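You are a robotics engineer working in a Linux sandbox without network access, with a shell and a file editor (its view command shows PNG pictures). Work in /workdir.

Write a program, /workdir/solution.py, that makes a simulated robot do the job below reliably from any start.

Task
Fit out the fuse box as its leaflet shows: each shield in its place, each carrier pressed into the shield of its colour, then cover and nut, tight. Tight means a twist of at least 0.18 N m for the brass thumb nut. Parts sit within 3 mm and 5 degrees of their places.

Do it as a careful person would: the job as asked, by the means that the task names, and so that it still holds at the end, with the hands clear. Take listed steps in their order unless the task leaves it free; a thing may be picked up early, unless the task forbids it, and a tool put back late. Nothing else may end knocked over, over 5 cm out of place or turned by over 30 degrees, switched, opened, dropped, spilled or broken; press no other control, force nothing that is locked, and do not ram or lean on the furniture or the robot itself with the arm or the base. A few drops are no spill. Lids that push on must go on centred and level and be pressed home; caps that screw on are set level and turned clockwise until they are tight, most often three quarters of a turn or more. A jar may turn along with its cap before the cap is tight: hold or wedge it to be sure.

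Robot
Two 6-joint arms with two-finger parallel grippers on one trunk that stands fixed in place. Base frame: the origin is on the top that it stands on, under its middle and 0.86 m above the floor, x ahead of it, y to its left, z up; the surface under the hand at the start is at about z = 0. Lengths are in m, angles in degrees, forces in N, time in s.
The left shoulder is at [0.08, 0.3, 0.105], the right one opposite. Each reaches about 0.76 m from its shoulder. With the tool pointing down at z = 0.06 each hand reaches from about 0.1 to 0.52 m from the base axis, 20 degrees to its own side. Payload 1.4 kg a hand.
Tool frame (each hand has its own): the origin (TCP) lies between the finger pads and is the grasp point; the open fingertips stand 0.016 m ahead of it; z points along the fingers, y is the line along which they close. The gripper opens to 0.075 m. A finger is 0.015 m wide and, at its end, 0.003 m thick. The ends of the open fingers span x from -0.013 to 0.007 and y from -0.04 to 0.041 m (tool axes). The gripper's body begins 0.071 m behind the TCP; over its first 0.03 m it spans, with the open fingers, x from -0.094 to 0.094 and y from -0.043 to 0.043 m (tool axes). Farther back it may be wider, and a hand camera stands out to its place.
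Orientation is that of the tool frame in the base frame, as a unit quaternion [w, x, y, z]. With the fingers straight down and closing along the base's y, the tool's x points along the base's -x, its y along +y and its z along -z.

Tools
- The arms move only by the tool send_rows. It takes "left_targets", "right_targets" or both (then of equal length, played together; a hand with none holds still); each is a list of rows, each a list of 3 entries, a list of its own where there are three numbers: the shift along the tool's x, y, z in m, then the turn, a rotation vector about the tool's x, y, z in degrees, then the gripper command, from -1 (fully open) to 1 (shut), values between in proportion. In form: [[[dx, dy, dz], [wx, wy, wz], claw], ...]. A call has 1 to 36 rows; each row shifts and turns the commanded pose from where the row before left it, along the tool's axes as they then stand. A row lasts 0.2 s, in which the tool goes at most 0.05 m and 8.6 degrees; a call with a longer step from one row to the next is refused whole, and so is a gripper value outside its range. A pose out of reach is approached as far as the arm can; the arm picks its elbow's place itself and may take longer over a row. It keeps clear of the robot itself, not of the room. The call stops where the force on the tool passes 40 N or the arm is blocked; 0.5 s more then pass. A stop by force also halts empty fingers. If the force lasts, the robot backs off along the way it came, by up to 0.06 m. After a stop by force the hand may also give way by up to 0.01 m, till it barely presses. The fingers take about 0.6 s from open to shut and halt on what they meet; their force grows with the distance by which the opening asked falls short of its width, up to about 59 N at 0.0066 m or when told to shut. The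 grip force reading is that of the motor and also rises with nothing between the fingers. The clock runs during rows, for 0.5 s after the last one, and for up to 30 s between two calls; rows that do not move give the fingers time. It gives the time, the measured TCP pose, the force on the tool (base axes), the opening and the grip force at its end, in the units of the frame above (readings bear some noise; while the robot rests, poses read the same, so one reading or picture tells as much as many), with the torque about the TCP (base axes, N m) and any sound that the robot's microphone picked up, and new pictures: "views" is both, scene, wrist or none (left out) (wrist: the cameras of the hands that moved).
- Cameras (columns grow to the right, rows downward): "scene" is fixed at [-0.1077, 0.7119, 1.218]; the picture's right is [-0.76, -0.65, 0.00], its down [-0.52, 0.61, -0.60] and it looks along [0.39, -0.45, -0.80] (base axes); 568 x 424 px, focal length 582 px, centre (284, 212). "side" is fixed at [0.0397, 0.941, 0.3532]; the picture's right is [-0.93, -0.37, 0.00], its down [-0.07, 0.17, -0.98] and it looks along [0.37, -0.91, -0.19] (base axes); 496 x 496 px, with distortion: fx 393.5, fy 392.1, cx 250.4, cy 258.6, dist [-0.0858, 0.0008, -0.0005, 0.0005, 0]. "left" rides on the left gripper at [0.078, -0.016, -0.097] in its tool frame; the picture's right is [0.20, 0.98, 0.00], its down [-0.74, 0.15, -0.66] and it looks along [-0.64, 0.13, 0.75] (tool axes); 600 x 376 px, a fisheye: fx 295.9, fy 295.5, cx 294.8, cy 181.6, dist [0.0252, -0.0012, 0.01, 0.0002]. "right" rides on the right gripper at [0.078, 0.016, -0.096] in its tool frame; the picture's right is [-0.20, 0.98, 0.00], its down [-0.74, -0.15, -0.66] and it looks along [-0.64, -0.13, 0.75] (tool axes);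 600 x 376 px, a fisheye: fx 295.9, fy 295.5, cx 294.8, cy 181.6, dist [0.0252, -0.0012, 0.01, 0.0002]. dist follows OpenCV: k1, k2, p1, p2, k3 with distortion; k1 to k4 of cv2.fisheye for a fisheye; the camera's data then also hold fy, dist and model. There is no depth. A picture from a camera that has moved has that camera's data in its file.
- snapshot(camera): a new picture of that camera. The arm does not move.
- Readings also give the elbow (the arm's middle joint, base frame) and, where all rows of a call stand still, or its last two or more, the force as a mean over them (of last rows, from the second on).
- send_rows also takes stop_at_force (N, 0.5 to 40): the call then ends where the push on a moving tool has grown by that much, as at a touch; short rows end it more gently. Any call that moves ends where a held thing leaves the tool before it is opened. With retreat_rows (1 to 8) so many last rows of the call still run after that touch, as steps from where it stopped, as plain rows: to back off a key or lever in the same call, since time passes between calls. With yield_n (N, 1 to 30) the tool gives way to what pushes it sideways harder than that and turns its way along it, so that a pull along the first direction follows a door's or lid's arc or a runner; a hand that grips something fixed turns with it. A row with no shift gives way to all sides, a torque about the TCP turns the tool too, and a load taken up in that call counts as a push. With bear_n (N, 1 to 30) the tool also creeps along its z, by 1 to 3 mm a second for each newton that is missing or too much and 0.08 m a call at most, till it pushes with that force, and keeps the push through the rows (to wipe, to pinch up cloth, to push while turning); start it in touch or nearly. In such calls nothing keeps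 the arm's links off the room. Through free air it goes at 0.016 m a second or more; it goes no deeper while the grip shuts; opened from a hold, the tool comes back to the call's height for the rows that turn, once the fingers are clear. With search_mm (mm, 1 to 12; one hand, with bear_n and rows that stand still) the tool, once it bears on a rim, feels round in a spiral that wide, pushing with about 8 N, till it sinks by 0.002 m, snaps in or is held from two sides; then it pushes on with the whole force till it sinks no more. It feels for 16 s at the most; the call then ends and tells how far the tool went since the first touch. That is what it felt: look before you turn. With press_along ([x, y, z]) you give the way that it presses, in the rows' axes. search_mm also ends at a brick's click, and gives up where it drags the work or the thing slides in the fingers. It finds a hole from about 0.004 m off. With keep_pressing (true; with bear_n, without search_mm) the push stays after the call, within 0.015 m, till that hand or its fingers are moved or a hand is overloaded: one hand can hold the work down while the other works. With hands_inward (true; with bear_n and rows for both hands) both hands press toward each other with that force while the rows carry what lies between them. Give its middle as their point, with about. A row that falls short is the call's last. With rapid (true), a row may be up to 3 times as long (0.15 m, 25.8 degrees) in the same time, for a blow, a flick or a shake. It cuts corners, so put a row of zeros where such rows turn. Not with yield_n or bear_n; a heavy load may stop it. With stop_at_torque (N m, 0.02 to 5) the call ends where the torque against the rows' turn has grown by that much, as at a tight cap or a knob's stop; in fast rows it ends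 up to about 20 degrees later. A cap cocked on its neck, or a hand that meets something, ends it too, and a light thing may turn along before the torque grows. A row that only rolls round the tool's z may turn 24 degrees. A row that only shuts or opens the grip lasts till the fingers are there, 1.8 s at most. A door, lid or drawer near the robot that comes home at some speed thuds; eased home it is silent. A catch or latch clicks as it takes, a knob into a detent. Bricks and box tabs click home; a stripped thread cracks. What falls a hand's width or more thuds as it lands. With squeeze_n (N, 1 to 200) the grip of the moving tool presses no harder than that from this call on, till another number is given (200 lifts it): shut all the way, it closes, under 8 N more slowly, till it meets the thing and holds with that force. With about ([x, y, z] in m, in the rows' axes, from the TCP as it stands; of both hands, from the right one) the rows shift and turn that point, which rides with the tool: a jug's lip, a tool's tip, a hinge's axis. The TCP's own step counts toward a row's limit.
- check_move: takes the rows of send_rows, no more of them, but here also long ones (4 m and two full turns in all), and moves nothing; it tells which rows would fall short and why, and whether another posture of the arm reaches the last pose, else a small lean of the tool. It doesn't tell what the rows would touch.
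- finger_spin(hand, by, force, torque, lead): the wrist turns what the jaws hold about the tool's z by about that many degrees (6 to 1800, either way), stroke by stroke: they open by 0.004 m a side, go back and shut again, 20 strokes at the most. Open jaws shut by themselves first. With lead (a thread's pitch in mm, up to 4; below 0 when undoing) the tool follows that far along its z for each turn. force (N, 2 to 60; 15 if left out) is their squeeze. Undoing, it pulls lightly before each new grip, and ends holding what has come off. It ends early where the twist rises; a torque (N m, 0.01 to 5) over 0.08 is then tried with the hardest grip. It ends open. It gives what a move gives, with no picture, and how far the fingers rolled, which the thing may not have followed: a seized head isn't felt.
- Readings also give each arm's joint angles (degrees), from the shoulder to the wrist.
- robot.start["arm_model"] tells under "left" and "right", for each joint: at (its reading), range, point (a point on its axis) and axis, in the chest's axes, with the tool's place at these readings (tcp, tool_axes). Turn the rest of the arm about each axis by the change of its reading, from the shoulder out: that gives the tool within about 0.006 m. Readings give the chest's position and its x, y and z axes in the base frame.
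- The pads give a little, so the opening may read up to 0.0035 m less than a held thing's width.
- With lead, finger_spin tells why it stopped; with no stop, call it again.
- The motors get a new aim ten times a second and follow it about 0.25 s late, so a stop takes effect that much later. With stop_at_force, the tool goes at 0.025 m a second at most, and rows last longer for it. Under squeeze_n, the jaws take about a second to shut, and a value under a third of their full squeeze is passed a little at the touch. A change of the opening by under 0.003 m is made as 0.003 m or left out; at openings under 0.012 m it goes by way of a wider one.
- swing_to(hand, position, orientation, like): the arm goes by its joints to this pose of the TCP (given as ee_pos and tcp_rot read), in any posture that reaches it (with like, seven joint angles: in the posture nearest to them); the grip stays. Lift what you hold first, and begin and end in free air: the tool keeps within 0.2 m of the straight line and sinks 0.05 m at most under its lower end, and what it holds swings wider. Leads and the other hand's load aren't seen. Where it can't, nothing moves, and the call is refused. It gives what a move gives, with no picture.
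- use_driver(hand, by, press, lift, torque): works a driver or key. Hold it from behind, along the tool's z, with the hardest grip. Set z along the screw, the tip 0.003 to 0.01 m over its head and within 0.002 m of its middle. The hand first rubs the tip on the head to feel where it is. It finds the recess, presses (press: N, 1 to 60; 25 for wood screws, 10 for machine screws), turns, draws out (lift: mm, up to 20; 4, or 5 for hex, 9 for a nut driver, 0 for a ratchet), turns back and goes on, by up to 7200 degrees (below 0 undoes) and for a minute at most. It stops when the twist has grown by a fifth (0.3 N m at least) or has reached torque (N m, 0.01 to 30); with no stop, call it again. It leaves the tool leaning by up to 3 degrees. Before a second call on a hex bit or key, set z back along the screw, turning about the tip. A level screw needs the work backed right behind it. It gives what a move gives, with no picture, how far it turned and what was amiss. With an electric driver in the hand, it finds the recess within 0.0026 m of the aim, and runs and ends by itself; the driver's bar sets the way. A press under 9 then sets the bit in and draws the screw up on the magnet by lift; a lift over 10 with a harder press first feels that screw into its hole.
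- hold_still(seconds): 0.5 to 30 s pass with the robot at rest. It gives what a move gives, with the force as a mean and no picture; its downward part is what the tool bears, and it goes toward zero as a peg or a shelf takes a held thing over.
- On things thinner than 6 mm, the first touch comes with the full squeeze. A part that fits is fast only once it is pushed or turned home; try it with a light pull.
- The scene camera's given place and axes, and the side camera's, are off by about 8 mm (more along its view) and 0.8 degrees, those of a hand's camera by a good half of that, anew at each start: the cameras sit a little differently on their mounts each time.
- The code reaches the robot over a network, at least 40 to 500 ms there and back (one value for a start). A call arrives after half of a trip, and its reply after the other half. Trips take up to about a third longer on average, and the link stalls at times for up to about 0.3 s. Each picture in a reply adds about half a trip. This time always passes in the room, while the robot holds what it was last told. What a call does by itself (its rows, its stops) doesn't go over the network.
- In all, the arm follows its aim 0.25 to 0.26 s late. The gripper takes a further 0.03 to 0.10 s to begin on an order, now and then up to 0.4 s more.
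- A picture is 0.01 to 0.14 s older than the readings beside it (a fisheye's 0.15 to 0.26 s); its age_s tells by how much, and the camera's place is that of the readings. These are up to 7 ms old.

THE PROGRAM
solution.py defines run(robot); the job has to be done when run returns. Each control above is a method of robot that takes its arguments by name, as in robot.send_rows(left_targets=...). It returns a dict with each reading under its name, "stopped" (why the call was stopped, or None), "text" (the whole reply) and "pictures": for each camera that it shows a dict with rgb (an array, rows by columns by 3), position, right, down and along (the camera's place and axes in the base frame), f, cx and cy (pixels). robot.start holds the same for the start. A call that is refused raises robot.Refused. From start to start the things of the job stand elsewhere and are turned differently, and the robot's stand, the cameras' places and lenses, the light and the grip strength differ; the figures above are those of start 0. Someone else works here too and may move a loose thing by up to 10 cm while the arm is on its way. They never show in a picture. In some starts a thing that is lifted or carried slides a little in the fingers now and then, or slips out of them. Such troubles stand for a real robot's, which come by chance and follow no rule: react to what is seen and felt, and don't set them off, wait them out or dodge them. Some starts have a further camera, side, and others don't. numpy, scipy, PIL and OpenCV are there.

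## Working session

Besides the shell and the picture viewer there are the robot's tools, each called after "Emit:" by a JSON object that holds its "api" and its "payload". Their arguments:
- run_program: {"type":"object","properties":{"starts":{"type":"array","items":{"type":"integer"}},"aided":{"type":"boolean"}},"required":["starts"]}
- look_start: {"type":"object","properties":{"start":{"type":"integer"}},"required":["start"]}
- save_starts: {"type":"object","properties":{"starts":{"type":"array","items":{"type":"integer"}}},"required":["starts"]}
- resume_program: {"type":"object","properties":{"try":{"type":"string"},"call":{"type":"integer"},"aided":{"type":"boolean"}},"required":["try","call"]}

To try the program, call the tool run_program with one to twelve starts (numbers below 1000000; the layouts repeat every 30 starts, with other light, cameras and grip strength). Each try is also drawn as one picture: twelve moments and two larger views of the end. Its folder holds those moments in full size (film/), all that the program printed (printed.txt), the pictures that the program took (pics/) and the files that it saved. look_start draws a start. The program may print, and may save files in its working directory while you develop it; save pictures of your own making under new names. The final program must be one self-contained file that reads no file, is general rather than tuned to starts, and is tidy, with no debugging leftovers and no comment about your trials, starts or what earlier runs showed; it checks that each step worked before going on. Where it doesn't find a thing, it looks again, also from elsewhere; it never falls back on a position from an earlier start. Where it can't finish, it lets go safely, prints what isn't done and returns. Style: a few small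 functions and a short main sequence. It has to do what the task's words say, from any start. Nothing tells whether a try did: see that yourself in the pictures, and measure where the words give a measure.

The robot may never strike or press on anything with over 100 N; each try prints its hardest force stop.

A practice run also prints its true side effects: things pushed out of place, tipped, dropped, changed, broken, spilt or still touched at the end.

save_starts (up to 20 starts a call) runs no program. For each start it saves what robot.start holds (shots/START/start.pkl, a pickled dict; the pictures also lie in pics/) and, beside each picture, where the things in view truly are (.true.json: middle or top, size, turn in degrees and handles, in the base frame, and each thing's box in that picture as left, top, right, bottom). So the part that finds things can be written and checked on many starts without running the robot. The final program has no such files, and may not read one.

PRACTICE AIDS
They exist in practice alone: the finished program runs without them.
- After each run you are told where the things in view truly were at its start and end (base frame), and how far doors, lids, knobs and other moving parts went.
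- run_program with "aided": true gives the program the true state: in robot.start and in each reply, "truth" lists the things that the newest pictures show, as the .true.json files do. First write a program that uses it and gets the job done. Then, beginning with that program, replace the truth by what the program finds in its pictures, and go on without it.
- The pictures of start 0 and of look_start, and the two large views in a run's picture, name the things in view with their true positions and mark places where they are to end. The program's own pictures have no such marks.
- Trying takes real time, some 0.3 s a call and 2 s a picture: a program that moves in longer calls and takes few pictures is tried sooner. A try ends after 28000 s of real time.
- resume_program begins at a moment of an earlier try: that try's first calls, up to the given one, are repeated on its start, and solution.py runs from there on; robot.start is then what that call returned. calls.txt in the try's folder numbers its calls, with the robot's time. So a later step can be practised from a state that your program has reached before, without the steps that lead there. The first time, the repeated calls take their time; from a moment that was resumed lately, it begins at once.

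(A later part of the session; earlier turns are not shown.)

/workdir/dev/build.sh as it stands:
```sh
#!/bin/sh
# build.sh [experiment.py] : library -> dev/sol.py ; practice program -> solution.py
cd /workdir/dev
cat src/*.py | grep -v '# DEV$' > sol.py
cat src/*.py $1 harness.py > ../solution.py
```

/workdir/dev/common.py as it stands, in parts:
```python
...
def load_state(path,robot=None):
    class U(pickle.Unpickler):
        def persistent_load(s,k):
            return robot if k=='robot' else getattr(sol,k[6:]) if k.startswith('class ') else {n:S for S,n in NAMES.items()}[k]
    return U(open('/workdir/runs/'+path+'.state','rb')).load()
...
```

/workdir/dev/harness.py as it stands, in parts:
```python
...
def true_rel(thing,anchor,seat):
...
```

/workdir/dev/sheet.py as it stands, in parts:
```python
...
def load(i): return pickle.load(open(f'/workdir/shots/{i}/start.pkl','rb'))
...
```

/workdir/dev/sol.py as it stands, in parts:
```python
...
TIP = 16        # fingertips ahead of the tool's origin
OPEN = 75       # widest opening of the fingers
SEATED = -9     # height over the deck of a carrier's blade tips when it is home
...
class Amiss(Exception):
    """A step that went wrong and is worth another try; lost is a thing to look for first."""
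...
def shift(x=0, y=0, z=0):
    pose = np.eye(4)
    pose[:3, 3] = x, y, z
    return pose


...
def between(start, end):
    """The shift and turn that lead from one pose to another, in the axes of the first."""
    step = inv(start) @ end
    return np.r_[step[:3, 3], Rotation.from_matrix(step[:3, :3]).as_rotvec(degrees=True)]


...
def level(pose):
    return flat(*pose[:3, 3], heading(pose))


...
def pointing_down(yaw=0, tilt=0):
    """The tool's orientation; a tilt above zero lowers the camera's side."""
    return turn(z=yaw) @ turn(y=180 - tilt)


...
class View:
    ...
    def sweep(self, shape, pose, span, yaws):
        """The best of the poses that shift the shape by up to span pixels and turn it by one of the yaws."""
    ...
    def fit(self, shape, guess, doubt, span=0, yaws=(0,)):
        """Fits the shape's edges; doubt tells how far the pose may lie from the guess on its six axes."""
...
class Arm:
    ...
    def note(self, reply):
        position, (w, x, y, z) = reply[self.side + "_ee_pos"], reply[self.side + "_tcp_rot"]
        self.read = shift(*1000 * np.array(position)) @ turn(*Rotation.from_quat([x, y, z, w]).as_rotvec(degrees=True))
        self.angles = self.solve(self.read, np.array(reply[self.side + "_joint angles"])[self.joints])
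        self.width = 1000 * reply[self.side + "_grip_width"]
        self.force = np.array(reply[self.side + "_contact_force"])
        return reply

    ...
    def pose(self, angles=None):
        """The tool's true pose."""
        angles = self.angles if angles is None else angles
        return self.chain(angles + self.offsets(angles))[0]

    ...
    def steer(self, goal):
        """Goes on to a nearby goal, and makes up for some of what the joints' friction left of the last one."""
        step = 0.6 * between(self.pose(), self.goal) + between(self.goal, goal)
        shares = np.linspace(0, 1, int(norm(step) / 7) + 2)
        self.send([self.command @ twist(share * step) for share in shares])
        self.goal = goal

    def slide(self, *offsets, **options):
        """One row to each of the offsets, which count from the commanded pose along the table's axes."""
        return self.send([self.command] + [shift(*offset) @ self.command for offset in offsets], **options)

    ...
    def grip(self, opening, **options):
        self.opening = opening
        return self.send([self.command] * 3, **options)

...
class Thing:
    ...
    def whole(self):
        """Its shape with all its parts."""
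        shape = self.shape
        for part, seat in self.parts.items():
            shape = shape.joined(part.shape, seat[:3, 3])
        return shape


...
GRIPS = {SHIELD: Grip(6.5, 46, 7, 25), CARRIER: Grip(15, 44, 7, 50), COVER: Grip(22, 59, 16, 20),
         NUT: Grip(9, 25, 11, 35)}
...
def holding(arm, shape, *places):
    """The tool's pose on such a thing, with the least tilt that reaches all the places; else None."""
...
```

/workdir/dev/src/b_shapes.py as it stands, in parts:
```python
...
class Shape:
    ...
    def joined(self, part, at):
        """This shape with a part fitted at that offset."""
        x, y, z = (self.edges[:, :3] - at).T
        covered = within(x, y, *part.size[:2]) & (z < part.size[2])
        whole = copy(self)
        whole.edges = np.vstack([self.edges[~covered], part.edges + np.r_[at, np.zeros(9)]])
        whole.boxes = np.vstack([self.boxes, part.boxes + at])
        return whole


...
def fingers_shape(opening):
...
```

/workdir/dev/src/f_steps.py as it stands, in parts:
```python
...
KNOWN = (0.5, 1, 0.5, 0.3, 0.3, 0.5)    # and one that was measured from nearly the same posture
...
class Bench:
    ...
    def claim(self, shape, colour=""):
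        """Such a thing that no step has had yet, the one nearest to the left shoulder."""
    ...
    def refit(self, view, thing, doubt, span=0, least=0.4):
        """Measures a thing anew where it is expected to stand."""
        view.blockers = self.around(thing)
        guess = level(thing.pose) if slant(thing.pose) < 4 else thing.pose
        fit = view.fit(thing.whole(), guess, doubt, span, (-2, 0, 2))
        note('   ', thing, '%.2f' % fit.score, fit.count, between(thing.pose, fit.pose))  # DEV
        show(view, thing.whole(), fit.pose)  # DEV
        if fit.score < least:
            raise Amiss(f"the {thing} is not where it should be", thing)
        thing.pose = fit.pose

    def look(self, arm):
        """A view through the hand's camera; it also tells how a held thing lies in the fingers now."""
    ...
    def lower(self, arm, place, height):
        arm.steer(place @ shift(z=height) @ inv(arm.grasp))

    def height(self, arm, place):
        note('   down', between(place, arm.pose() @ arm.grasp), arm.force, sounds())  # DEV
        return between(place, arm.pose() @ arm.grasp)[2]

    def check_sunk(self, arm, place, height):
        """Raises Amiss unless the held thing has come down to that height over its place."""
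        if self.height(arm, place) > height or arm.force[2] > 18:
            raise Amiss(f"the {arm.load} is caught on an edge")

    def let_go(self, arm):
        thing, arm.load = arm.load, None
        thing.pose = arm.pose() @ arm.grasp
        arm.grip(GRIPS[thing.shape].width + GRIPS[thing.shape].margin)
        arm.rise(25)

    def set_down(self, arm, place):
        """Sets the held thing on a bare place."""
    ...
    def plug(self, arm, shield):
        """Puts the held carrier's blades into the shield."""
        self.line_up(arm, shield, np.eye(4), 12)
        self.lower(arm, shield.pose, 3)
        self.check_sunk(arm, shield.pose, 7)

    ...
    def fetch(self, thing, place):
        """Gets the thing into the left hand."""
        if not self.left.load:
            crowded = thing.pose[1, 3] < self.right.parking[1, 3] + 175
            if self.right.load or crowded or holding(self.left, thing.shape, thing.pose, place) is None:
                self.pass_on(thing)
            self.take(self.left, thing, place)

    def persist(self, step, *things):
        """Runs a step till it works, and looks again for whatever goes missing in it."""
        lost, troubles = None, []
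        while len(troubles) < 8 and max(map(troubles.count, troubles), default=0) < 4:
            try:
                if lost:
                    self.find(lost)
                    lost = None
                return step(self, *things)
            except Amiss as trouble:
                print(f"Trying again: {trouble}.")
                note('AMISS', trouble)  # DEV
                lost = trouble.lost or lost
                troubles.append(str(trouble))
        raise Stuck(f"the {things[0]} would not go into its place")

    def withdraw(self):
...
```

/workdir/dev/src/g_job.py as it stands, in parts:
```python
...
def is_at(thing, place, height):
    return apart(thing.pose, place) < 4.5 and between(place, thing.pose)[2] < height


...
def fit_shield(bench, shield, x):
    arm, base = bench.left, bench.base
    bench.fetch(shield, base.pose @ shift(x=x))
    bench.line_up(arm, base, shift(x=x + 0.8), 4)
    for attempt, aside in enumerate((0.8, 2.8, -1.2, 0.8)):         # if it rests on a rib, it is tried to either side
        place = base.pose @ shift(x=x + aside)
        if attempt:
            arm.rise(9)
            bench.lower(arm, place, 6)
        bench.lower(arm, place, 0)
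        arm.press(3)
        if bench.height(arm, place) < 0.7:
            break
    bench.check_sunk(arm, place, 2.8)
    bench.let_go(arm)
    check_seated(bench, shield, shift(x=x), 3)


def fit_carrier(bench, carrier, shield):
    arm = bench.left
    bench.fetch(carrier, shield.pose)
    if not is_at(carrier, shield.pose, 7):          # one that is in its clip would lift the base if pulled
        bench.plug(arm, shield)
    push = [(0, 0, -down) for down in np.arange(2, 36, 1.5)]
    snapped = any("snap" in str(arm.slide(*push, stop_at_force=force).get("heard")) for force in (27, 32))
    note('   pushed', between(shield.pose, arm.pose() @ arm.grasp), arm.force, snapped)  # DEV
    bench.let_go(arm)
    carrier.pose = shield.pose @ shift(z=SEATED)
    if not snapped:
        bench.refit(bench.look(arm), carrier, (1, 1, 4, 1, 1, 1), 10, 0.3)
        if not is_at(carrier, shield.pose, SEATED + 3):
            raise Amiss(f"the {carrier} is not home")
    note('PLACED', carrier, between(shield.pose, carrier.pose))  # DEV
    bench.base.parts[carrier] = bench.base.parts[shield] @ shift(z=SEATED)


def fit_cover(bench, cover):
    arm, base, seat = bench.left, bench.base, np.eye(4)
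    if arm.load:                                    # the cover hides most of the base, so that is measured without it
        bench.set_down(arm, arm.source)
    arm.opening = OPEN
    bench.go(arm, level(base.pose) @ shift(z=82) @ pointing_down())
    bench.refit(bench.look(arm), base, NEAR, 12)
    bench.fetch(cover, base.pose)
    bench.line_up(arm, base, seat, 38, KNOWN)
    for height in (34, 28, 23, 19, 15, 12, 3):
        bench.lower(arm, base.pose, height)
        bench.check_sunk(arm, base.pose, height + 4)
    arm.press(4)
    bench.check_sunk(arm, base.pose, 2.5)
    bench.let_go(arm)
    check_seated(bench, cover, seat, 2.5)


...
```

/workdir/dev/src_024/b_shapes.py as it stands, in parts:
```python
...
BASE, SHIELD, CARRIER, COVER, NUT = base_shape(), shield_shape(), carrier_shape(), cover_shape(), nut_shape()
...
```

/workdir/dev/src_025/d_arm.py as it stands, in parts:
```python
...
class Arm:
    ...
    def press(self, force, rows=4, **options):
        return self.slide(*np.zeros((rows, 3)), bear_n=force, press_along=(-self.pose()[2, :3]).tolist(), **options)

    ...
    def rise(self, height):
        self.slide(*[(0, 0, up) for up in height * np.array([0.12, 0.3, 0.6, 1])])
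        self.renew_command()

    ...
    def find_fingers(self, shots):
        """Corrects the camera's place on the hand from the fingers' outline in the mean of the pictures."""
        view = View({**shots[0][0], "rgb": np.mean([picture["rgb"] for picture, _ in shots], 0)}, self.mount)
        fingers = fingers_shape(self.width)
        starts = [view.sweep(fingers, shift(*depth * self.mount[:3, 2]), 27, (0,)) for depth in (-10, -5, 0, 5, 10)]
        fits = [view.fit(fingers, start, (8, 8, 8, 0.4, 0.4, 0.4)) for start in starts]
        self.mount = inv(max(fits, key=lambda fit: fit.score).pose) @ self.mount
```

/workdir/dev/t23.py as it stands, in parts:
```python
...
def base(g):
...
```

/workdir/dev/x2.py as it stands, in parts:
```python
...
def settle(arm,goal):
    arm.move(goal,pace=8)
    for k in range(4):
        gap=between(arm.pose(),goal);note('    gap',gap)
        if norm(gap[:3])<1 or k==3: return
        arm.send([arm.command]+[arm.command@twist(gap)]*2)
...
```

```bash
cd /workdir/runs && python3 - <<'E'
import glob,re
for f in sorted(glob.glob('02[2-7]_start*/notes.txt')):
    L=open(f).read().split('\n')
    for i,l in enumerate(L):
        if 'AMISS the cover is caught' in l or 'PLACED cover' in l:
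            d=[x for x in L[max(0,i-40):i] if ' down ' in x][-3:]
            rel=[x for x in L[max(0,i-45):i] if ' rel ' in x][-1:]
            print(f[:3],f[9:12],'CAUGHT' if 'AMISS' in l else 'ok    ',*[re.sub(r' +',' ',x.split('down')[1].split(']')[0])+']' for x in d[:2]], re.sub(r' +',' ',rel[0].split('rel')[1]) if rel else '', '| '+re.sub(r' +',' ',l.split('cover')[1]) if 'PLACED' in l else '')
E
```

```text
024 124 ok      [-0.1 -0.6 12.8 -0.1 -0. -0.2]  [-0.4 -0.6 2.9 -0.2 0.1 -0.1]  [-0.2 -0.8 45.8 -0. 0.1 0.1] TRUE [ 0.4 -1.4 45. -0. 0. ] |  [ 0.7 0.5 0. 0.6 0.1 -0.1] TRUE [ 0.3 -0.4 0. -0. 0. ]
024 125 ok      [ 0.1 0.6 11.5 0. -0.2 -0. ]  [-0.1 -0.5 2. 0.1 -0.1 -0.1]  [-0.3 -0.1 46.2 0. 0.1 0.1] TRUE [-0.1 -0.4 46. 0. 0. ] |  [ 0.3 -0.1 -0.2 0.1 0.2 0.1] TRUE [-0.1 -0.4 0. 0. 0. ]
024 139 ok      [ 0.7 0.3 12.7 0.3 -0.1 -0.2]  [-0.4 -0.2 3.7 0.1 0.1 -0.1]  [ 0.5 -0.7 46.2 -0.1 -0.2 0. ] TRUE [ 2.5 -1.6 45. 0. 0. ] |  [ 0.8 1. 0.8 0.8 0.2 -0.2] TRUE [1.7 0.5 0. 0. 0. ]
024 142 CAUGHT  [ 0.2 -0.2 15.4 0. -0.1 0. ]  [ 0.2 -0.4 12.2 -0.1 0. 0. ]  [-0.7 -0.8 45.8 -0.2 0.2 -0.1] TRUE [-5.9 -0.8 45. -0. 1. ] 
024 142 CAUGHT  [-0.3 -0.2 15.1 0.2 0. 0.2]  [-0.4 -0.3 11. -0.4 -0.1 -0. ]  [ 0.7 0.3 46.1 -0.1 -0.1 -0. ] TRUE [-5. 0.3 46. -0. 0. ] 
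024 142 CAUGHT  [-0.5 0.1 14.2 0.1 0.2 0.1]  [ 0. 0.3 11.3 0.1 0.1 0.2]  [-0.3 -0.5 47.6 -0.2 0.1 -0.3] TRUE [-4.9 -0.7 47. -0. 0. ] 
024 142 CAUGHT  [-0.2 -0.3 15.6 -0. 0.1 0. ]  [-0.1 -0.4 12.6 0.1 0. -0.1]  [-0.8 -0.4 45.9 -0.1 0.2 -0.2] TRUE [-4.9 -0.7 45. -0. 1. ] 
024 142 CAUGHT  [ 0.2 -0.5 15. 0. -0.1 -0.1]  [ 0.1 -0.5 12.1 0. -0.1 -0.1]  [-0.5 -0.1 46. -0.1 0.1 -0. ] TRUE [-5. 0.3 46. -0. 0. ] 
024 142 CAUGHT  [-0.4 -0.5 13.2 -0. 0.3 0.1]  [ 0.2 0.1 11.9 0.1 0.1 0.2]  [-0.5 -0.5 45.5 -0. -0.1 -0. ] TRUE [-4.9 -0.7 46. -0. 0. ] 
024 142 CAUGHT  [ 0.1 -0. 15.7 -0.1 0.1 -0.1]  [ 0.6 0.4 11.6 0.2 -0.1 -0.1]  [-0. -0.2 46.3 -0.1 -0. 0. ] TRUE [-5. 0.3 46. -0. 0. ] 
025 150 ok      [-0.7 1. 12.4 -0. -0.1 0.2]  [-0.3 0.1 3.3 -0. -0.1 0.1]  [ 0.3 0.4 46.4 0.1 -0.2 0.1] TRUE [ 0.8 0.6 46. 0. 0. ] |  [-0.5 0.7 -0.1 0.1 0.1 0. ] TRUE [-0.2 0.6 0. 0. 0. ]
025 151 ok      [-0.1 0.2 11.9 -0. -0.1 0.3]  [ 0.9 0.3 2.1 0. -0.2 0.1]  [-0.2 -0.2 45.7 0.2 0.1 0. ] TRUE [-0.1 -0.4 45. 0. 0. ] |  [ 1.5 0.8 -0.1 -0.1 0.1 -0. ] TRUE [1. 1.6 0. 0. 0. ]
025 153 CAUGHT  [ 0.3 0.7 11.1 0.1 -0.1 -0.1]  [ 0.7 0.5 4.1 0.2 -0.1 -0.1]  [ 1.6 -0.4 46.5 -0.2 0.1 -0.2] TRUE [ 1.5 -0.3 46. 0. 0. ] 
025 153 ok      [ 1.1 0.2 12.1 -0.1 0.1 -0.3]  [-0.1 -0. 3.7 -0.2 0.2 -0.2]  [ 0.4 0.8 46.9 -0.1 0. -0.1] TRUE [ 0.5 0.6 46. 0. 0. ] |  [ 1.3 0.5 0.2 0.3 0.1 -0.3] TRUE [0.5 0.6 0. 0. 0. ]
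025 157 ok      [ 0.5 0.8 12. -0.1 0.2 -0. ]  [ 0.1 -0.4 2.5 0.1 0.1 -0.2]  [ 0.6 -0. 45.8 -0.1 -0.4 0.2] TRUE [ 2.5 0.7 45. 0. 0. ] |  [ 0.4 1.3 0.7 0.2 -0.1 0.1] TRUE [1.5 1.7 0. 0. 0. ]
025 159 CAUGHT  [ 0. -0.6 11.9 0.1 -0.1 0.1]  [ 0.9 0.4 4. 0.2 -0.2 0.1]  [-0.2 -0.1 46.2 0.1 -0.1 0.1] TRUE [-0.2 -0.2 46. 0. 0. ] 
025 159 ok      [-0.1 -0.3 12.3 0. -0.1 -0. ]  [ 0.3 -0.3 3. 0. -0.1 -0. ]  [-0.3 -0.2 46.3 0. 0.1 0.1] TRUE [-1.2 -0.1 46. 0. 0. ] |  [-0.3 -0.3 0.5 0.4 0.3 -0.1] TRUE [-0.2 -0.2 0. 0. 0. ]
025 161 ok      [ 0.3 0.8 13.2 0.2 0. -0.3]  [ 0.1 0. 3.5 0.1 -0.1 0.1]  [-0.2 -0.8 45.3 -0.3 0. -0. ] TRUE [ 0.4 -1.4 44. -0. 1. ] |  [ 1.2 0.8 -0.2 -0.1 -0. -0. ] TRUE [ 1.3 0.7 0. -0. 0. ]
025 163 ok      [ 0.6 0.3 12.1 0. 0.1 -0.1]  [ 1.4 -0.7 3.4 0.1 -0. 0.2]  [ 0. -0.1 45.9 0. -0.1 -0. ] TRUE [ 0.3 -0.4 46. -0. 0. ] |  [ 1.3 -0.7 -0. 0.2 0.1 0.1] TRUE [ 1.3 -0.3 0. -0. 0. ]
025 165 ok      [-0.4 0.8 12.1 0. -0. 0.1]  [ 0.3 -0.1 3.2 0. -0. 0.1]  [-0.1 -1.1 45.7 0. -0. 0.1] TRUE [ 1.2 -1.4 45. -0. 0. ] |  [ 0.6 0.1 -0.3 -0.5 -0.2 0.2] TRUE [ 1.2 0.6 0. -0. 0. ]
025 169 ok      [ 0.9 0.2 11. 0.1 -0. -0.1]  [-0.5 -0.4 3.5 -0. 0.1 -0.1]  [-0.3 -0.7 46.6 -0.2 -0.2 -0.1] TRUE [ 1.6 -0.5 46. 0. 0. ] |  [ 0.5 0.1 0.3 -0.2 -0.2 -0.3] TRUE [1.7 0.5 0. 0. 0. ]
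025 176 ok      [-1.2 -0.1 11.5 0.2 0.2 0.4]  [-0.1 -0.2 3.4 0.1 0.1 -0.1]  [ 0.2 -0.1 45.9 0. -0.3 0. ] TRUE [ 1.7 -0.5 45. 0. 0. ] |  [ 0.1 0.5 -0.1 0.1 0.2 -0.1] TRUE [-0.3 0.6 0. 0. 0. ]
025 179 ok      [ 0.8 -0.2 12.5 0.1 -0.1 0. ]  [-0.3 0.5 3.3 -0.1 0.1 0.2]  [ 0.2 1. 45.5 0.3 -0.1 0. ] TRUE [ 1. 1.6 45. 0. 0. ] |  [-0.1 0.9 0.9 0.2 0.1 0.1] TRUE [1. 1.6 0. 0. 0. ]
027 180 CAUGHT  [-0.6 0.2 12.9 0.1 -0. -0.1]  [ 0.4 0.4 4.2 0.1 0.1 -0.2]  [ 0.1 -0.9 46.1 -0.1 -0.2 0.1] TRUE [ 0.8 -0.4 45. 0. 0. ] 
027 180 CAUGHT  [-0.1 0.5 12.6 0.2 -0. 0.1]  [ 0.1 1. 3.6 0.2 -0.1 -0.1]  [-0.5 0. 45.6 -0. -0.1 -0.1] TRUE [ 0.8 -0.4 45. -1. 0. ] 
027 180 CAUGHT  [-0.9 -0.1 12.4 0. -0.1 0.1]  [-0.2 0.5 3.6 0. -0.1 0.1]  [ 0.2 -0.1 46.3 -0. -0.2 -0.1] TRUE [ 0.8 -0.4 46. 0. 0. ] 
027 180 CAUGHT  [-1.8 -0.3 11.8 -0.4 0.3 0. ]  [ 0.7 1.2 4.2 0. 0. -0.2]  [ 0.9 -0.1 46.1 -0.2 -0. -0.1] TRUE [ 1.8 -0.4 45. 0. 0. ] 
027 181 ok      [ 0.8 0.6 12. 0.3 -0.2 -0. ]  [ 0.3 0.2 4. -0.2 0.3 -0.1]  [ 1.7 -0.1 46. -0.1 0.1 0.3] TRUE [ 1.4 -0.5 46. 0. 0. ] |  [ 1.9 0.5 0.1 -0. 0.3 -0.3] TRUE [1.5 0.5 0. 0. 0. ]
027 183 ok      [-0.2 -0.2 11.7 0. -0.1 0. ]  [-0.7 -0.7 2.8 0. 0.3 -0.1]  [ 0.6 -0.1 45.7 0. -0.2 -0.3] TRUE [ 1.5 0.7 44. 0. 0. ] |  [ 0.8 0.7 0.7 0.5 0. -0.1] TRUE [0.5 0.6 0. 0. 0. ]
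027 184 ok      [-1.2 0.4 11.3 -0. 0.3 0.3]  [-1. -0.3 3.8 -0. 0.1 0.1]  [ 0.5 -0.7 45.5 -0.5 -0.2 0.1] TRUE [ 1.3 0.7 45. 1. 1. ] |  [-1. 0.4 0.4 0.2 0. 0.3] TRUE [-0.7 0.6 0. 1. 0. ]
027 185 ok      [-0.1 0.3 12.3 0. -0.2 0. ]  [-0.6 -0.3 2.3 -0.2 0.1 -0. ]  [ 0.3 0.3 44.9 0. 0.2 0.1] TRUE [ 1.9 -0.2 44. 0. 0. ] |  [ 0.3 0.2 0.7 -0. 0. -0.1] TRUE [ 0.9 -0.3 0. 0. 0. ]
027 187 CAUGHT  [-0.3 0.5 12.1 -0. 0. -0.2]  [-2.1 -0.3 5.7 0. 0.1 0.1]  [ 0.1 0.1 45.5 -0.1 -0. 0.1] TRUE [ 1.5 0.7 45. 0. 0. ] 
027 187 ok      [ 0.5 0.4 12.4 -0.1 0.2 -0. ]  [-0.1 0.6 3.7 -0.3 0.2 0.3]  [ 0.3 0.3 45.9 0.1 -0.1 0.3] TRUE [ 0.5 0.6 45. 0. 0. ] |  [ 0. 0.5 0.4 -0. 0.1 -0.2] TRUE [0.5 1.6 0. 0. 0. ]
027 188 ok      [ 0.5 0.3 10.6 0.1 -0.1 -0.2]  [-0. 0. 3.5 0.2 -0.2 -0.2]  [-0.2 -0.2 45.9 -0. 0. -0.1] TRUE [ 1. -0.4 45. 0. 0. ] |  [ 0.3 0.5 0.6 0.3 0.2 -0. ] TRUE [1.2 0.6 0. 0. 0. ]
027 189 ok      [ 0.1 -0.6 11.6 -0.2 -0.1 0.1]  [-0.4 -0.1 3.7 -0.2 -0.1 0.1]  [ 0.1 0.2 46.2 -0.1 -0.1 -0.2] TRUE [ 1. 0.6 45. 0. 0. ] |  [-0.1 -0.4 0.6 -0.1 0.1 0. ] TRUE [-0.2 -0.2 0. 0. 0. ]
027 190 ok      [ 0.2 0.3 12. -0.1 0.2 -0.2]  [ 0.4 -0.1 3.1 -0.1 0.2 -0.2]  [ 1.8 -0.1 47.1 0. -0.1 0. ] TRUE [ 1.8 -0.4 46. 0. 0. ] |  [ 0.6 0.8 1. 0.5 0. -0.3] TRUE [0.8 0.6 0. 0. 0. ]
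027 191 ok      [-0.6 -0.3 11.3 -0.1 0.1 0.2]  [ 0.1 -0.2 3.2 -0.1 0.1 0. ]  [ 0.4 0.1 46.6 -0.1 0.1 -0.1] TRUE [ 2.3 -0.3 46. -0. 0. ] |  [-0. 1. 0.5 0.3 0.1 0. ] TRUE [ 1.3 0.7 0. -0. 0. ]
```

```bash
cd /workdir/runs && python3 - <<'E'
import glob,re,collections,numpy as np
S=collections.defaultdict(list)
for f in sorted(glob.glob('02[5-7]_start*/notes.txt')):
    n=0;held=False;prev=''
    for l in open(f):
        if 'PLACED' in l: n+=1
        m=re.match(r'\[(\d+)\]     base ([\d.]+) (\d+)',l)
        if m:
            kind='held '+prev.split()[-8 if 0 else 2] if 'held' in prev else ('after' if prev.startswith('['+m[1]+']') else 'alone')
            kind='held' if 'held' in prev else ('after' if prev.startswith('['+m[1]+']') else 'alone')
            S[(n,kind)].append((float(m[2]),int(m[3])))
        prev=l
for k in sorted(S):
    a=np.array(S[k]);print(k,len(a),'score',np.percentile(a[:,0],[0,10,50,100]).round(2),'count',np.percentile(a[:,1],[0,10,50,100]).round())
E
cd /workdir/dev && cat t49.py | head -40; cat data.py record.py replay.py
```

```text
(0, 'after') 23 score [0.51 0.54 0.59 0.64] count [270. 272. 278. 307.]
(0, 'held') 50 score [0.47 0.51 0.57 0.66] count [127. 225. 235. 277.]
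(1, 'after') 23 score [0.51 0.52 0.57 0.62] count [314. 317. 334. 351.]
(1, 'held') 46 score [0.51 0.52 0.58 0.68] count [259. 276. 292. 325.]
(2, 'after') 23 score [0.51 0.53 0.61 0.66] count [291. 300. 313. 347.]
(2, 'held') 46 score [0.48 0.52 0.6  0.67] count [281. 299. 317. 367.]
(3, 'after') 23 score [0.59 0.62 0.67 0.71] count [213. 218. 234. 271.]
(3, 'held') 46 score [0.57 0.6  0.66 0.74] count [178. 186. 204. 246.]
(4, 'after') 23 score [0.5  0.53 0.57 0.65] count [191. 197. 206. 219.]
(4, 'held') 48 score [0.5  0.51 0.56 0.66] count [158. 163. 181. 222.]
(5, 'after') 23 score [0.46 0.5  0.53 0.64] count [164. 174. 192. 218.]
(5, 'held') 46 score [0.45 0.51 0.56 0.65] count [164. 178. 195. 251.]
(12, 'after') 20 score [0.6  0.68 0.73 0.78] count [51. 53. 54. 98.]
(12, 'alone') 27 score [0.43 0.47 0.49 0.55] count [446. 458. 525. 563.]
(12, 'held') 55 score [0.   0.84 0.88 0.94] count [ 0. 41. 47. 53.]
(13, 'held') 42 score [0.61 0.65 0.7  0.78] count [122. 131. 145. 168.]
from common import *
import glob
for d in sorted(glob.glob('/workdir/runs/02[457]_*')):
    run=d.split('/')[-1];R=Replay(run);s=run[-3:];b=load_state(run+'/survey')
    for arm,old in zip([Arm(R,'left'),Arm(R,'right')],b.arms):
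        shots=[]
        for n,k,r in R.L[1:33]:
            if arm.side in r['pictures']:
                r=arm.note(with_rgb(r));shots.append((r['pictures'][arm.side],arm.angles))
        view = View({**shots[0][0], "rgb": np.mean([p["rgb"] for p, _ in shots], 0)}, arm.mount)
        F=fingers_shape(arm.width);D=(8,8,8,.4,.4,.4)
        fits=[view.fit(F,view.sweep(F, shift(*depth * arm.mount[:3, 2]), 39, (0,)),D) for depth in range(-28,29,4)]
        f=max(fits,key=lambda f:f.score);f2=view.fit(F,f.pose,D)
        second=max([g.score for g in fits if norm(g.pose[:3,3]-f.pose[:3,3])>3])
        s+='   %.2f %.2f second %.2f diff %s'%(f.score,f2.score,second,(inv(f2.pose)@arm.mount-old.mount)[:3,3])
    print(s,flush=True)
from common import *
import glob,re,collections
SH={n:S for S,n in NAMES.items()}
def entries(pat='*'):
    for f in sorted(glob.glob(f'/workdir/dev/data/{pat}.pkl')):
        yield from pickle.load(open(f,'rb'))
def view_of(d,mask=True):
    v=View({**d['pic'],'rgb':cv2.imread(d['pic']['file'])[...,::-1].copy()},d['cam']);v.free[-45:]=0
    v.fingers=[(d['tool'],(FINGER+(0,d['width']/2,0))*(1,k,1)) for k in(-1,1)]
    if mask: v.mask_fingers()
    return v
def blockers(d,i,near=170):
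    return [(SH[n],P) for j,(n,c,P) in enumerate(d['things']) if j!=i and apart(P,d['things'][i][2] if i!=d['load'] else d['held'])<near]
def rel_of(d):
    for n in d.get('notes',[]):
        if n[0]=='rel' and 'unseen' not in n[2] and n[2]:
            return n[1],np.array(re.findall(r'\[(.*)\]',n[2])[0].split(),float)
# record.py RUN : replays a run with its own program and keeps the inputs of every look / refit
import sys,importlib.util,pickle,os,numpy as np
from replay import *
run=sys.argv[1]
spec=importlib.util.spec_from_file_location('m',f'/workdir/runs/{run}/solution.py');m=importlib.util.module_from_spec(spec);spec.loader.exec_module(m)
R=Replay(run);m.REC=m.Recorder(R);out=[]
m.show=lambda *a:None;m.save_state=lambda *a:None
def note(*a):
    if out and a[0].strip() in('rel','PLACED','down','pushed'): out[-1].setdefault('notes',[]).append((a[0].strip(),*[x if isinstance(x,(str,np.ndarray)) else str(x) for x in a[1:]]))
m.note=note
look,refit,lu=m.Bench.look,m.Bench.refit,m.Bench.line_up
def desc(t): return (m.NAMES[t.shape],t.colour,t.pose.copy())
def look2(s,arm):
    d=dict(run=run,side=arm.side,things=[desc(t) for t in s.things],load=s.things.index(arm.load) if arm.load else None,grasp=arm.grasp,refits=[]);out.append(d)
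    v=look(s,arm)
    while len(m.REC.log)>3: m.REC.log[-3][2].pop('pictures',None);break
    d.update(call=R.k,pic=R.L[R.k][2]['pictures'][arm.side],cam=v.pose,tool=arm.pose(),width=arm.width,held=arm.load.pose.copy() if arm.load else None,truth=R.L[R.k][2].get('truth'))
    return v
def refit2(s,view,thing,doubt,span=0,least=0.4):
    e=dict(thing=s.things.index(thing),guess=thing.pose.copy(),doubt=doubt,span=span,least=least);out[-1]['refits'].append(e)
    try: refit(s,view,thing,doubt,span,least)
    finally: e['result']=thing.pose.copy()
m.Bench.look,m.Bench.refit=look2,refit2
try: m._main(m.REC)
except Exception as e: print(run,'ended',repr(e)[:100])
os.makedirs('data',exist_ok=True);pickle.dump([d for d in out if 'call' in d],open(f'data/{run}.pkl','wb'));print(run,len(out),R.k,len(R.L))
import pickle,cv2,os,numpy as np
class End(Exception): pass
def load_log(run):
    d=f'/workdir/runs/{run}';L=pickle.load(open(d+'/log.pkl','rb'))
    files=sorted(f for f in os.listdir(d+'/pics') if f.endswith('.png') and not f.startswith('000'))
    k=len(files)-sum(len(r['pictures']) for _,_,r in L[1:])
    for name,kw,r in L[1:]:
        for c in sorted(r['pictures']):
            assert files[k].endswith(c+'.png'),(files[k],c)
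            r['pictures'][c]['file']=f'{d}/pics/{files[k]}';k+=1
    return L
def with_rgb(r):
    r=dict(r);r['pictures']={c:({**p,'rgb':cv2.imread(p['file'])[...,::-1].copy()} if 'file' in p else p) for c,p in r['pictures'].items()};return r
class Replay:
    Refused=End
    def __init__(s,run): s.L=load_log(run);s.start=s.L[0][2];s.k=0
    def __getattr__(s,name):
        def call(**k):
            s.k+=1
            if s.k>=len(s.L): raise End('log ended')
            n,kw,r=s.L[s.k]
            if n!=name or set(kw)!=set(k): raise End(f'call {s.k}: {n} {list(kw)} in the log, {name} {list(k)} now')
            return with_rgb(r)
        return call
def draw(view,items,z=2,g=0.7):
    im=cv2.resize((255*(view.rgb.clip(0,255)/255.)**g).astype(np.uint8),None,fx=z,fy=z,interpolation=cv2.INTER_CUBIC)
    for it in items:
        S,T=it[:2];px=view.outline(S,T)[1]
        for u in (px+0.5)*z-0.5: cv2.circle(im,tuple(np.rint(u*16).astype(int)),int(5*z+3),(0,255,0),-1,cv2.LINE_AA,4)
        if len(it)>2 and len(px): cv2.putText(im,it[2],tuple((px.min(0)*z).astype(int)),0,0.45,(255,0,255),1)
    return im
def sheet(ims,cols,out='/workdir/dev/t.png'):
    H=max(a.shape[0] for a in ims);W=max(a.shape[1] for a in ims);S=np.zeros((-(-len(ims)//cols)*H,cols*W,3),np.uint8)
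    for k,a in enumerate(ims): S[k//cols*H:k//cols*H+a.shape[0],k%cols*W:k%cols*W+a.shape[1]]=a
    cv2.imwrite(out,S[...,::-1])
```

```bash
cd /workdir/runs && grep -H "AMISS" 02[2-7]_start*/notes.txt | sed 's/_start/_/; s#/notes.txt##' | grep -v "024_142" | awk '{k=$0; sub(/^[^ ]* /,"",k); c[k]++; w[k]=w[k]" "$1} END{for(k in c) print c[k],k,"|",substr(w[k],1,220)}' | sort -rn; echo; python3 - <<'E'
import glob,re
for f in sorted(glob.glob('02[2-7]_start*/notes.txt')):
    out=[]
    for l in open(f):
        m=re.match(r'\[(\d+)\]     held (.*?) ([\d.]+) (SLID)? *\[(.*)\]',l)
        if m:
            v=[float(x) for x in m[5].split()]
            if abs(v[2])>2.8 or abs(v[4])>4 or abs(v[0])>3.5: out.append(f"{m[1]}:{m[2].split()[-1]} x{v[0]} z{v[2]} p{v[4]}")
    print(f[:3],f[9:12],out)
E
```

```text
31 AMISS the right arm was stopped on its way |  024_121:[196] 024_121:[199] 024_121:[202] 024_121:[205] 024_121:[208] 024_121:[211] 024_123:[190] 024_123:[193] 024_123:[196] 024_123:[199] 024_123:[202] 024_123:[205] 024_123:[208] 024_123:[211] 024_127:[190] 024_133:[
24 AMISS the left arm was stopped on its way |  022_1:[345] 022_1:[346] 022_1:[347] 022_1:[348] 022_1:[349] 022_1:[350] 022_1:[351] 022_1:[352] 022_19:[30] 022_19:[31] 022_19:[32] 022_19:[33] 022_19:[34] 022_19:[35] 022_19:[36] 022_19:[37] 022_3:[174] 022_3:[175] 022
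13 AMISS the nut is not where it should be |  025_150:[538] 025_151:[548] 025_157:[567] 025_159:[580] 025_159:[657] 025_161:[531] 025_163:[535] 025_163:[547] 025_163:[559] 025_163:[571] 025_169:[508] 025_176:[548] 027_191:[521]
7 AMISS the white carrier is not where it should be |  024_131:[488] 024_131:[595] 025_169:[444] 025_172:[483] 025_172:[487] 025_172:[494] 025_172:[501]
7 AMISS the thread has not taken the nut |  025_179:[619] 025_179:[633] 025_179:[647] 025_179:[661] 026_163:[48] 027_183:[555] 027_187:[579]
7 AMISS the red shield is not where it should be |  024_120:[182] 024_120:[191] 024_120:[200] 024_120:[209] 024_120:[218] 024_120:[227] 024_120:[236]
7 AMISS the nut is no longer in the left hand |  025_151:[610] 025_151:[624] 025_151:[638] 025_151:[654] 025_159:[679] 025_176:[605] 025_179:[544]
7 AMISS the cover is caught on an edge |  025_153:[487] 025_159:[508] 027_180:[493] 027_180:[531] 027_180:[569] 027_180:[623] 027_187:[493]
6 AMISS the white carrier is not home |  024_131:[505] 024_131:[520] 024_131:[535] 024_131:[550] 024_131:[565] 024_131:[580]
6 AMISS the white carrier is caught on an edge |  025_151:[221] 025_161:[242] 025_163:[468] 025_179:[451] 027_180:[221] 027_191:[242]
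6 AMISS the nut is not tight |  025_150:[585] 025_150:[630] 025_151:[600] 025_159:[650] 025_165:[589] 025_176:[595]
5 AMISS the yellow shield is not where it should be |  022_4:[286] 024_131:[59] 025_163:[59] 025_179:[59] 027_183:[59]
5 AMISS the blue carrier is caught on an edge |  025_176:[413] 027_183:[417] 027_183:[427] 027_184:[436] 027_188:[417]
4 AMISS the fingers did not close well on the red shield |  027_186:[43] 027_186:[57] 027_186:[71] 027_186:[85]
3 AMISS the red carrier is caught on an edge |  025_157:[293] 027_187:[365] 027_190:[322]
2 AMISS the yellow carrier is not where it should be |  024_139:[256] 025_163:[279]
2 AMISS the white shield is not where it should be |  025_153:[83] 025_165:[83]
2 AMISS the blue shield is not where it should be |  024_121:[107] 024_129:[134]
1 AMISS the yellow shield does not sit in its place |  024_120:[81]
1 AMISS the red shield is caught on an edge |  027_189:[164]
1 AMISS the red shield does not sit in its place |  024_120:[177]
1 AMISS the red carrier is not where it should be |  027_188:[348]
1 AMISS the cover is no longer in the left hand |  027_180:[593]
1 AMISS the blue shield does not sit in its place |  024_129:[129]
1 AMISS the base is not where it should be |  027_182:[472]

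022 1/n []
022 19/ []
022 3/n ['45:0.49 x1.0 z-0.1 p-5.4']
022 4/n ['114:0.39 x3.2 z2.7 p-5.3', '117:0.33 x-0.4 z-0.5 p5.6', '286:0.41 x8.4 z-5.0 p-6.6', '304:0.39 x9.1 z-1.8 p-5.0', '324:0.34 x-8.7 z-0.3 p6.2', '356:0.37 x-5.7 z0.1 p6.5']
023 19/ []
023 3/n []
024 120 []
024 121 []
024 123 []
024 124 []
024 125 []
024 127 []
024 129 ['118:0.40 x4.9 z-2.0 p-5.3']
024 131 []
024 133 []
024 139 []
024 142 []
024 149 []
025 150 []
025 151 ['142:shield x1.3 z-1.0 p-5.1', '218:carrier x-3.3 z-0.0 p4.3']
025 153 []
025 157 []
025 159 ['70:shield x2.6 z0.5 p-5.1']
025 161 ['73:shield x1.3 z-0.4 p-6.1', '501:cover x0.2 z-6.3 p-0.7']
025 163 ['49:shield x0.9 z0.1 p-5.7', '149:shield x0.4 z0.8 p-5.9']
025 165 []
025 169 ['46:shield x2.6 z-3.3 p-0.4']
025 172 ['118:shield x1.3 z3.0 p1.2']
025 176 ['49:shield x0.7 z0.4 p-5.5']
025 179 ['132:shield x2.5 z-5.5 p-5.5']
026 163 ['52:nut x-0.7 z0.8 p5.5']
027 180 ['573:cover x0.0 z-5.2 p-0.4']
027 181 []
027 182 []
027 183 ['559:nut x0.9 z-1.1 p-6.2']
027 184 []
027 185 []
027 186 []
027 187 ['497:cover x0.0 z-5.6 p-0.1', '586:nut x-1.6 z1.2 p5.7']
027 188 ['387:carrier x0.4 z-6.9 p-0.6']
027 189 []
027 190 []
027 191 ['142:shield x-0.1 z-4.6 p1.1']
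```

```bash
cd /workdir/dev && cp -r src src_027 && python3 - <<'E'
import re
def sub(f,a,b):
    s=open(f).read();assert s.count(a)==1,(f,a,s.count(a));open(f,'w').write(s.replace(a,b))
sub('src/d_arm.py','''        fingers = fingers_shape(self.width)
        starts = [view.sweep(fingers, shift(*depth * self.mount[:3, 2]), 27, (0,)) for depth in (-10, -5, 0, 5, 10)]
        fits = [view.fit(fingers, start, (8, 8, 8, 0.4, 0.4, 0.4)) for start in starts]
        self.mount = inv(max(fits, key=lambda fit: fit.score).pose) @ self.mount
''','''        fingers, doubt = fingers_shape(self.width), (8, 8, 8, 0.4, 0.4, 0.4)
        starts = [view.sweep(fingers, shift(*depth * self.mount[:3, 2]), 39, (0,)) for depth in range(-28, 29, 4)]
        best = max((view.fit(fingers, start, doubt) for start in starts), key=lambda fit: fit.score)
        self.mount = inv(view.fit(fingers, best.pose, doubt).pose) @ self.mount
''')
sub('src/b_shapes.py','''        whole = copy(self)
''','''        whole = copy(self)
        whole.clarity *= 0.98
''')
sub('src/f_steps.py','''        if fit.score < least:
            raise Amiss(f"the {thing} is not where it should be", thing)
        thing.pose = fit.pose
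''','''        if fit.score >= least:
            thing.pose = fit.pose
        elif fit.count > 30 or doubt is not KNOWN:      # what is known and hidden stays as it was
            raise Amiss(f"the {thing} is not where it should be", thing)
''')
sub('src/f_steps.py','''            try:
                if lost:
''','''            try:
                if self.left.load and self.left.load.shape is COVER:        # it hides what has to be measured anew
                    self.set_down(self.left, self.left.source)
                if lost:
''')
sub('src/f_steps.py','''    def let_go(self, arm):
''','''    def settle(self, arm, place, asides):
        """Sets the held thing on the deck; if it rests on a rib, it is tried a little aside."""
        for aside in asides:
            self.lower(arm, place @ shift(*aside), 1)
            arm.press(3.5)
            if self.height(arm, place) < 1.2:
                break
            arm.rise(9)
            self.lower(arm, place @ shift(*aside), 6)
        self.check_sunk(arm, place, 2.8)

    def let_go(self, arm):
''')
E
grep -n "down" ../runs/027_start18[0-5]/notes.txt | awk '{print}' | grep -B0 -A0 "" | python3 -c "
import sys,re
print(len(sys.stdin.readlines()))"
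cd /workdir/runs && python3 - <<'E'
import glob,re,numpy as np
Z={'shield':[],'cover':[]}
for f in sorted(glob.glob('02[57]_start*/notes.txt')):
    L=open(f).read().split('\n')
    for i,l in enumerate(L):
        if 'PLACED' in l and ('shield' in l or 'cover' in l):
            j=i
            while ' rel ' not in L[j]: j-=1
            d=[float(x.split('down [')[1].split(']')[0].split()[2]) for x in L[j:i] if ' down ' in x]
            Z['shield' if 'shield' in l else 'cover'].append(d)
print(np.round(sorted(d[0] for d in Z['shield'] if len(d)==2),1))
print([d for d in Z['shield'] if len(d)>2])
print([d[-2:] for d in Z['cover']])
E
```

```text
206
[-2.7 -2.6 -2.1 -1.9 -1.8 -1.7 -1.7 -1.7 -1.6 -1.6 -1.5 -1.5 -1.4 -1.4
 -1.4 -1.4 -1.4 -1.4 -1.3 -1.3 -1.3 -1.3 -1.3 -1.3 -1.3 -1.3 -1.3 -1.2
 -1.2 -1.2 -1.2 -1.2 -1.2 -1.1 -1.1 -1.1 -1.1 -1.1 -1.1 -1.1 -1.  -1.
 -1.  -1.  -1.  -0.9 -0.9 -0.9 -0.9 -0.9 -0.9 -0.9 -0.8 -0.8 -0.8 -0.8
 -0.8 -0.8 -0.8 -0.8 -0.8 -0.7 -0.7 -0.7 -0.7 -0.7 -0.7 -0.7 -0.7 -0.7
 -0.7 -0.7 -0.7 -0.7 -0.7 -0.7 -0.7 -0.7 -0.6 -0.6 -0.6 -0.6 -0.6 -0.6
 -0.6 -0.6 -0.6 -0.6 -0.5 -0.5 -0.5 -0.5 -0.5 -0.5 -0.4 -0.4 -0.4 -0.4
 -0.4 -0.4 -0.4 -0.4 -0.4 -0.3 -0.3 -0.3 -0.3 -0.3 -0.3 -0.3 -0.3 -0.2
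 -0.2 -0.2 -0.2 -0.1 -0.1 -0.1  0.  -0.   0.  -0.  -0.   0.   0.1  0.2
  0.3  0.3  0.5  0.5  0.5  0.6]
[[1.1, 1.1, 2.9, 0.9, 0.9], [0.9, 0.5, 0.5], [0.8, 1.1, 2.9, 1.1, 1.1], [2.1, 2.2, -0.4, -0.4], [1.4, 1.4, 3.2, 1.4, 1.4], [1.0, 0.6, 0.6]]
[[3.3, -0.3], [2.1, 0.2], [3.7, 0.4], [2.5, 0.3], [3.0, -0.2], [3.5, -0.8], [3.4, -0.1], [3.2, -0.2], [3.5, 1.0], [3.4, 0.2], [3.3, 0.1], [4.0, -0.2], [2.8, 0.9], [3.8, -0.0], [2.3, 0.5], [3.7, 2.5], [3.5, 0.2], [3.7, 0.2], [3.1, 0.8], [3.2, -0.9]]
```

```bash
cd /workdir/dev && python3 - <<'E'
import re
def sub(f,a,b):
    s=open(f).read();assert s.count(a)==1,(f,a,s.count(a));open(f,'w').write(s.replace(a,b))
sub('src/f_steps.py','''    def settle(self, arm, place, asides):
        """Sets the held thing on the deck; if it rests on a rib, it is tried a little aside."""
        for aside in asides:
            self.lower(arm, place @ shift(*aside), 1)
            arm.press(3.5)
            if self.height(arm, place) < 1.2:
                break
            arm.rise(9)
            self.lower(arm, place @ shift(*aside), 6)
        self.check_sunk(arm, place, 2.8)
''','''    def settle(self, arm, place, aside, height):
        """Sets the held thing on the deck; while it rests above that height, on a rib, it is tried to either side."""
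        for attempt, side in enumerate((0, 1, -1, 0)):
            tried = place @ shift(*np.multiply(side, aside))
            if attempt:
                arm.rise(9)
                self.lower(arm, tried, 6)
            self.lower(arm, tried, 0)
            arm.press(3)
            if self.height(arm, place) < height:
                break
        self.check_sunk(arm, place, 2.8)
        self.let_go(arm)
''')
sub('src/g_job.py','''    for attempt, aside in enumerate((0.8, 2.8, -1.2, 0.8)):         # if it rests on a rib, it is tried to either side
        place = base.pose @ shift(x=x + aside)
        if attempt:
            arm.rise(9)
            bench.lower(arm, place, 6)
        bench.lower(arm, place, 0)
        arm.press(3)
        if bench.height(arm, place) < 0.7:
            break
    bench.check_sunk(arm, place, 2.8)
    bench.let_go(arm)
''','''    bench.settle(arm, base.pose @ shift(x=x + 0.8), (2, 0), 0.7)
''')
sub('src/g_job.py','''    if arm.load:                                    # the cover hides most of the base, so that is measured without it
        bench.set_down(arm, arm.source)
    arm.opening = OPEN
''','''    arm.opening = OPEN                              # the cover will hide most of the base, so that is measured first
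''')
sub('src/g_job.py','''    for height in (34, 28, 23, 19, 15, 12, 3):
        bench.lower(arm, base.pose, height)
        bench.check_sunk(arm, base.pose, height + 4)
    arm.press(4)
    bench.check_sunk(arm, base.pose, 2.5)
    bench.let_go(arm)
''','''    place = base.pose @ shift(y=-0.4)
    for height in (34, 28, 23, 19, 15, 12, 6):
        bench.lower(arm, place, height)
        bench.check_sunk(arm, place, height + 4)
    bench.settle(arm, place, (0, -1), 2)
''')
sub('src/g_job.py','''def fit_carrier(bench, carrier, shield):
    arm = bench.left
    bench.fetch(carrier, shield.pose)
    if not is_at(carrier, shield.pose, 7):          # one that is in its clip would lift the base if pulled
        bench.plug(arm, shield)
    push = [(0, 0, -down) for down in np.arange(2, 36, 1.5)]
    snapped = any("snap" in str(arm.slide(*push, stop_at_force=force).get("heard")) for force in (27, 32))
    note('   pushed', between(shield.pose, arm.pose() @ arm.grasp), arm.force, snapped)  # DEV
    bench.let_go(arm)
    carrier.pose = shield.pose @ shift(z=SEATED)
    if not snapped:
        bench.refit(bench.look(arm), carrier, (1, 1, 4, 1, 1, 1), 10, 0.3)
        if not is_at(carrier, shield.pose, SEATED + 3):
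            raise Amiss(f"the {carrier} is not home")
''','''def push_home(arm):
    """Pushes straight down, slowly and firmly, and tells whether a clip was heard to snap."""
    reply = arm.slide(*[(0, 0, -down) for down in np.arange(2, 36, 1.5)], stop_at_force=27)
    return "snap" in str(reply.get("heard"))


def fit_carrier(bench, carrier, shield):
    arm = bench.left
    bench.fetch(carrier, shield.pose)
    if not is_at(carrier, shield.pose, 7):          # one that is in its clip would lift the base if pulled
        bench.plug(arm, shield)
    snapped = push_home(arm)
    note('   pushed', between(shield.pose, arm.pose() @ arm.grasp), arm.force, snapped)  # DEV
    bench.let_go(arm)
    carrier.pose = shield.pose @ shift(z=SEATED)
    if not snapped:
        press_top(bench, carrier, shield)
''')
sub('src/g_job.py','''def fit_carrier(bench, carrier, shield):
''','''def press_top(bench, carrier, shield):
    """A carrier that jammed in the grip is free to right itself under the shut fingertips."""
    arm = bench.left
    above = shift(z=CARRIER.size[2] + TIP) @ level(shield.pose) @ pointing_down()
    arm.steer(shift(z=12) @ above)
    arm.grip(0)
    arm.steer(shift(z=5) @ above)
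    snapped = push_home(arm)
    note('   pressed', between(shield.pose, arm.pose() @ shift(z=TIP + CARRIER.size[2]) @ pointing_down()), arm.force, snapped)  # DEV
    arm.rise(25)
    arm.grip(OPEN)
    if not snapped:
        bench.refit(bench.look(arm), carrier, (1, 1, 4, 1, 1, 1), 10, 0.3)
        if not is_at(carrier, shield.pose, SEATED + 3):
            raise Amiss(f"the {carrier} is not home")


def fit_carrier(bench, carrier, shield):
''')
E
cat > x_press.py <<'E'

def run(robot):
    bench = load_state('027_start182/carriers', robot)
    try:
        carrier = list(bench.base.parts)[-1]
        shield = list(bench.base.parts)[5]
        note(carrier, shield, bench.base.parts[carrier][:3,3], bench.base.parts[shield][:3,3])
        press_top(bench, carrier, shield)
        bench.refit(bench.look(bench.left), carrier, (1, 1, 4, 1, 1, 1), 10, 0.3)
        note(true_rel(carrier, shield, np.eye(4)))
        bench.persist(fit_cover, bench.claim(COVER))
        print('done')
    except (Amiss, Stuck, robot.Refused) as trouble:
        print(f"Stopped: {trouble}.")
    bench.withdraw()
E
./build.sh x_press.py && python3 -c "import sol" && echo ok; grep -n "carrier" ../runs/027_start182/printed.txt | head; tail -3 ../runs/027_start182/calls.txt
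```

```text
ok
553 1009.4 s send_rows
554 1010.4 s swing_to
555 1015.1 s send_rows
```

```bash
cd /workdir/dev && python3 - <<'E'
def sub(f,a,b):
    s=open(f).read();assert s.count(a)==1,(f,a,s.count(a));open(f,'w').write(s.replace(a,b))
sub('src/g_job.py','''    above = shift(z=CARRIER.size[2] + TIP) @ level(shield.pose) @ pointing_down()
''','''    above = shift(z=GRIPS[CARRIER].depth) @ level(shield.pose) @ holding(arm, CARRIER, shield.pose)
''')
E
./build.sh x_press.py && python3 -c "import sol" && echo ok
```

```text
ok
```

Emit:
{"api": "resume_program", "payload": {"try": "027_start182", "call": 457, "aided": true}}

```text
start 182: the program ran to its end; ended at 838 s after 42 calls; force stops 1, the hardest at 44 N; side effects: none; picture: runs/028_start182/film.png
truly, at the start (base frame, m): fuse box base middle [0.272, 0.186, 0.044], turned -85.0 degrees; red fuse shield middle [0.28, -0.063, 0.01], turned -90.0 degrees; yellow fuse shield middle [0.208, -0.008, 0.01], turned -90.0 degrees; white fuse shield middle [0.352, -0.063, 0.01], turned -90.0 degrees; blue fuse shield middle [0.352, -0.008, 0.01], turned -90.0 degrees; red fuse shield middle [0.208, -0.063, 0.01], turned -90.0 degrees; white fuse shield middle [0.28, -0.008, 0.01], turned -90.0 degrees; fuse box cover middle [0.395, 0.185, 0.023], turned -90.0 degrees; red fuse carrier middle [0.296, -0.181, 0.029], turned -88.0 degrees; yellow fuse carrier middle [0.378, -0.234, 0.029], turned -88.0 degrees; white fuse carrier middle [0.218, -0.239, 0.029], turned -88.0 degrees; blue fuse carrier middle [0.216, -0.184, 0.029], turned -88.0 degrees; red fuse carrier middle [0.376, -0.179, 0.029], turned -88.0 degrees; white fuse carrier middle [0.298, -0.236, 0.029], turned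 -88.0 degrees; brass thumb nut middle [0.16, -0.213, 0.011], turned -88.0 degrees; carrier tray middle [0.272, -0.21, 0.013], turned -88.0 degrees
truly, at the end (base frame, m): fuse box base middle [0.272, 0.186, 0.044], turned -85.0 degrees; red fuse shield middle [0.29, 0.128, 0.042], turned -85.0 degrees; yellow fuse shield middle [0.28, 0.247, 0.042], turned -85.0 degrees; white fuse shield middle [0.293, 0.096, 0.042], turned -85.0 degrees; blue fuse shield middle [0.288, 0.16, 0.042], turned -85.0 degrees; red fuse shield middle [0.277, 0.279, 0.042], turned -85.0 degrees; white fuse shield middle [0.283, 0.215, 0.042], turned -85.0 degrees; fuse box cover middle [0.285, 0.187, 0.059], turned -85.0 degrees; red fuse carrier middle [0.277, 0.279, 0.051], turned -85.0 degrees; yellow fuse carrier middle [0.28, 0.247, 0.051], turned -85.0 degrees; white fuse carrier middle [0.283, 0.215, 0.051], turned -85.0 degrees; blue fuse carrier middle [0.287, 0.16, 0.051], turned -85.0 degrees; red fuse carrier middle [0.29, 0.128, 0.051], turned -85.0 degrees; white fuse carrier middle [0.293, 0.096, 0.051], turned -85.0 degrees; brass thumb nut middle [0.16, -0.213, 0.011], turned -88.0 degrees; kitchen scale tare button middle [0.184, 0.385, 0.019], slid to -0.0 (shut 0.0, open 0.002)
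truly, parts that move: kitchen scale tare button slides from 0 (shut) to 2 (open) mm: -0 at the start, -0 to -0 on the way, -0 at the end
done
calls 43 cpu 3 real 90
```

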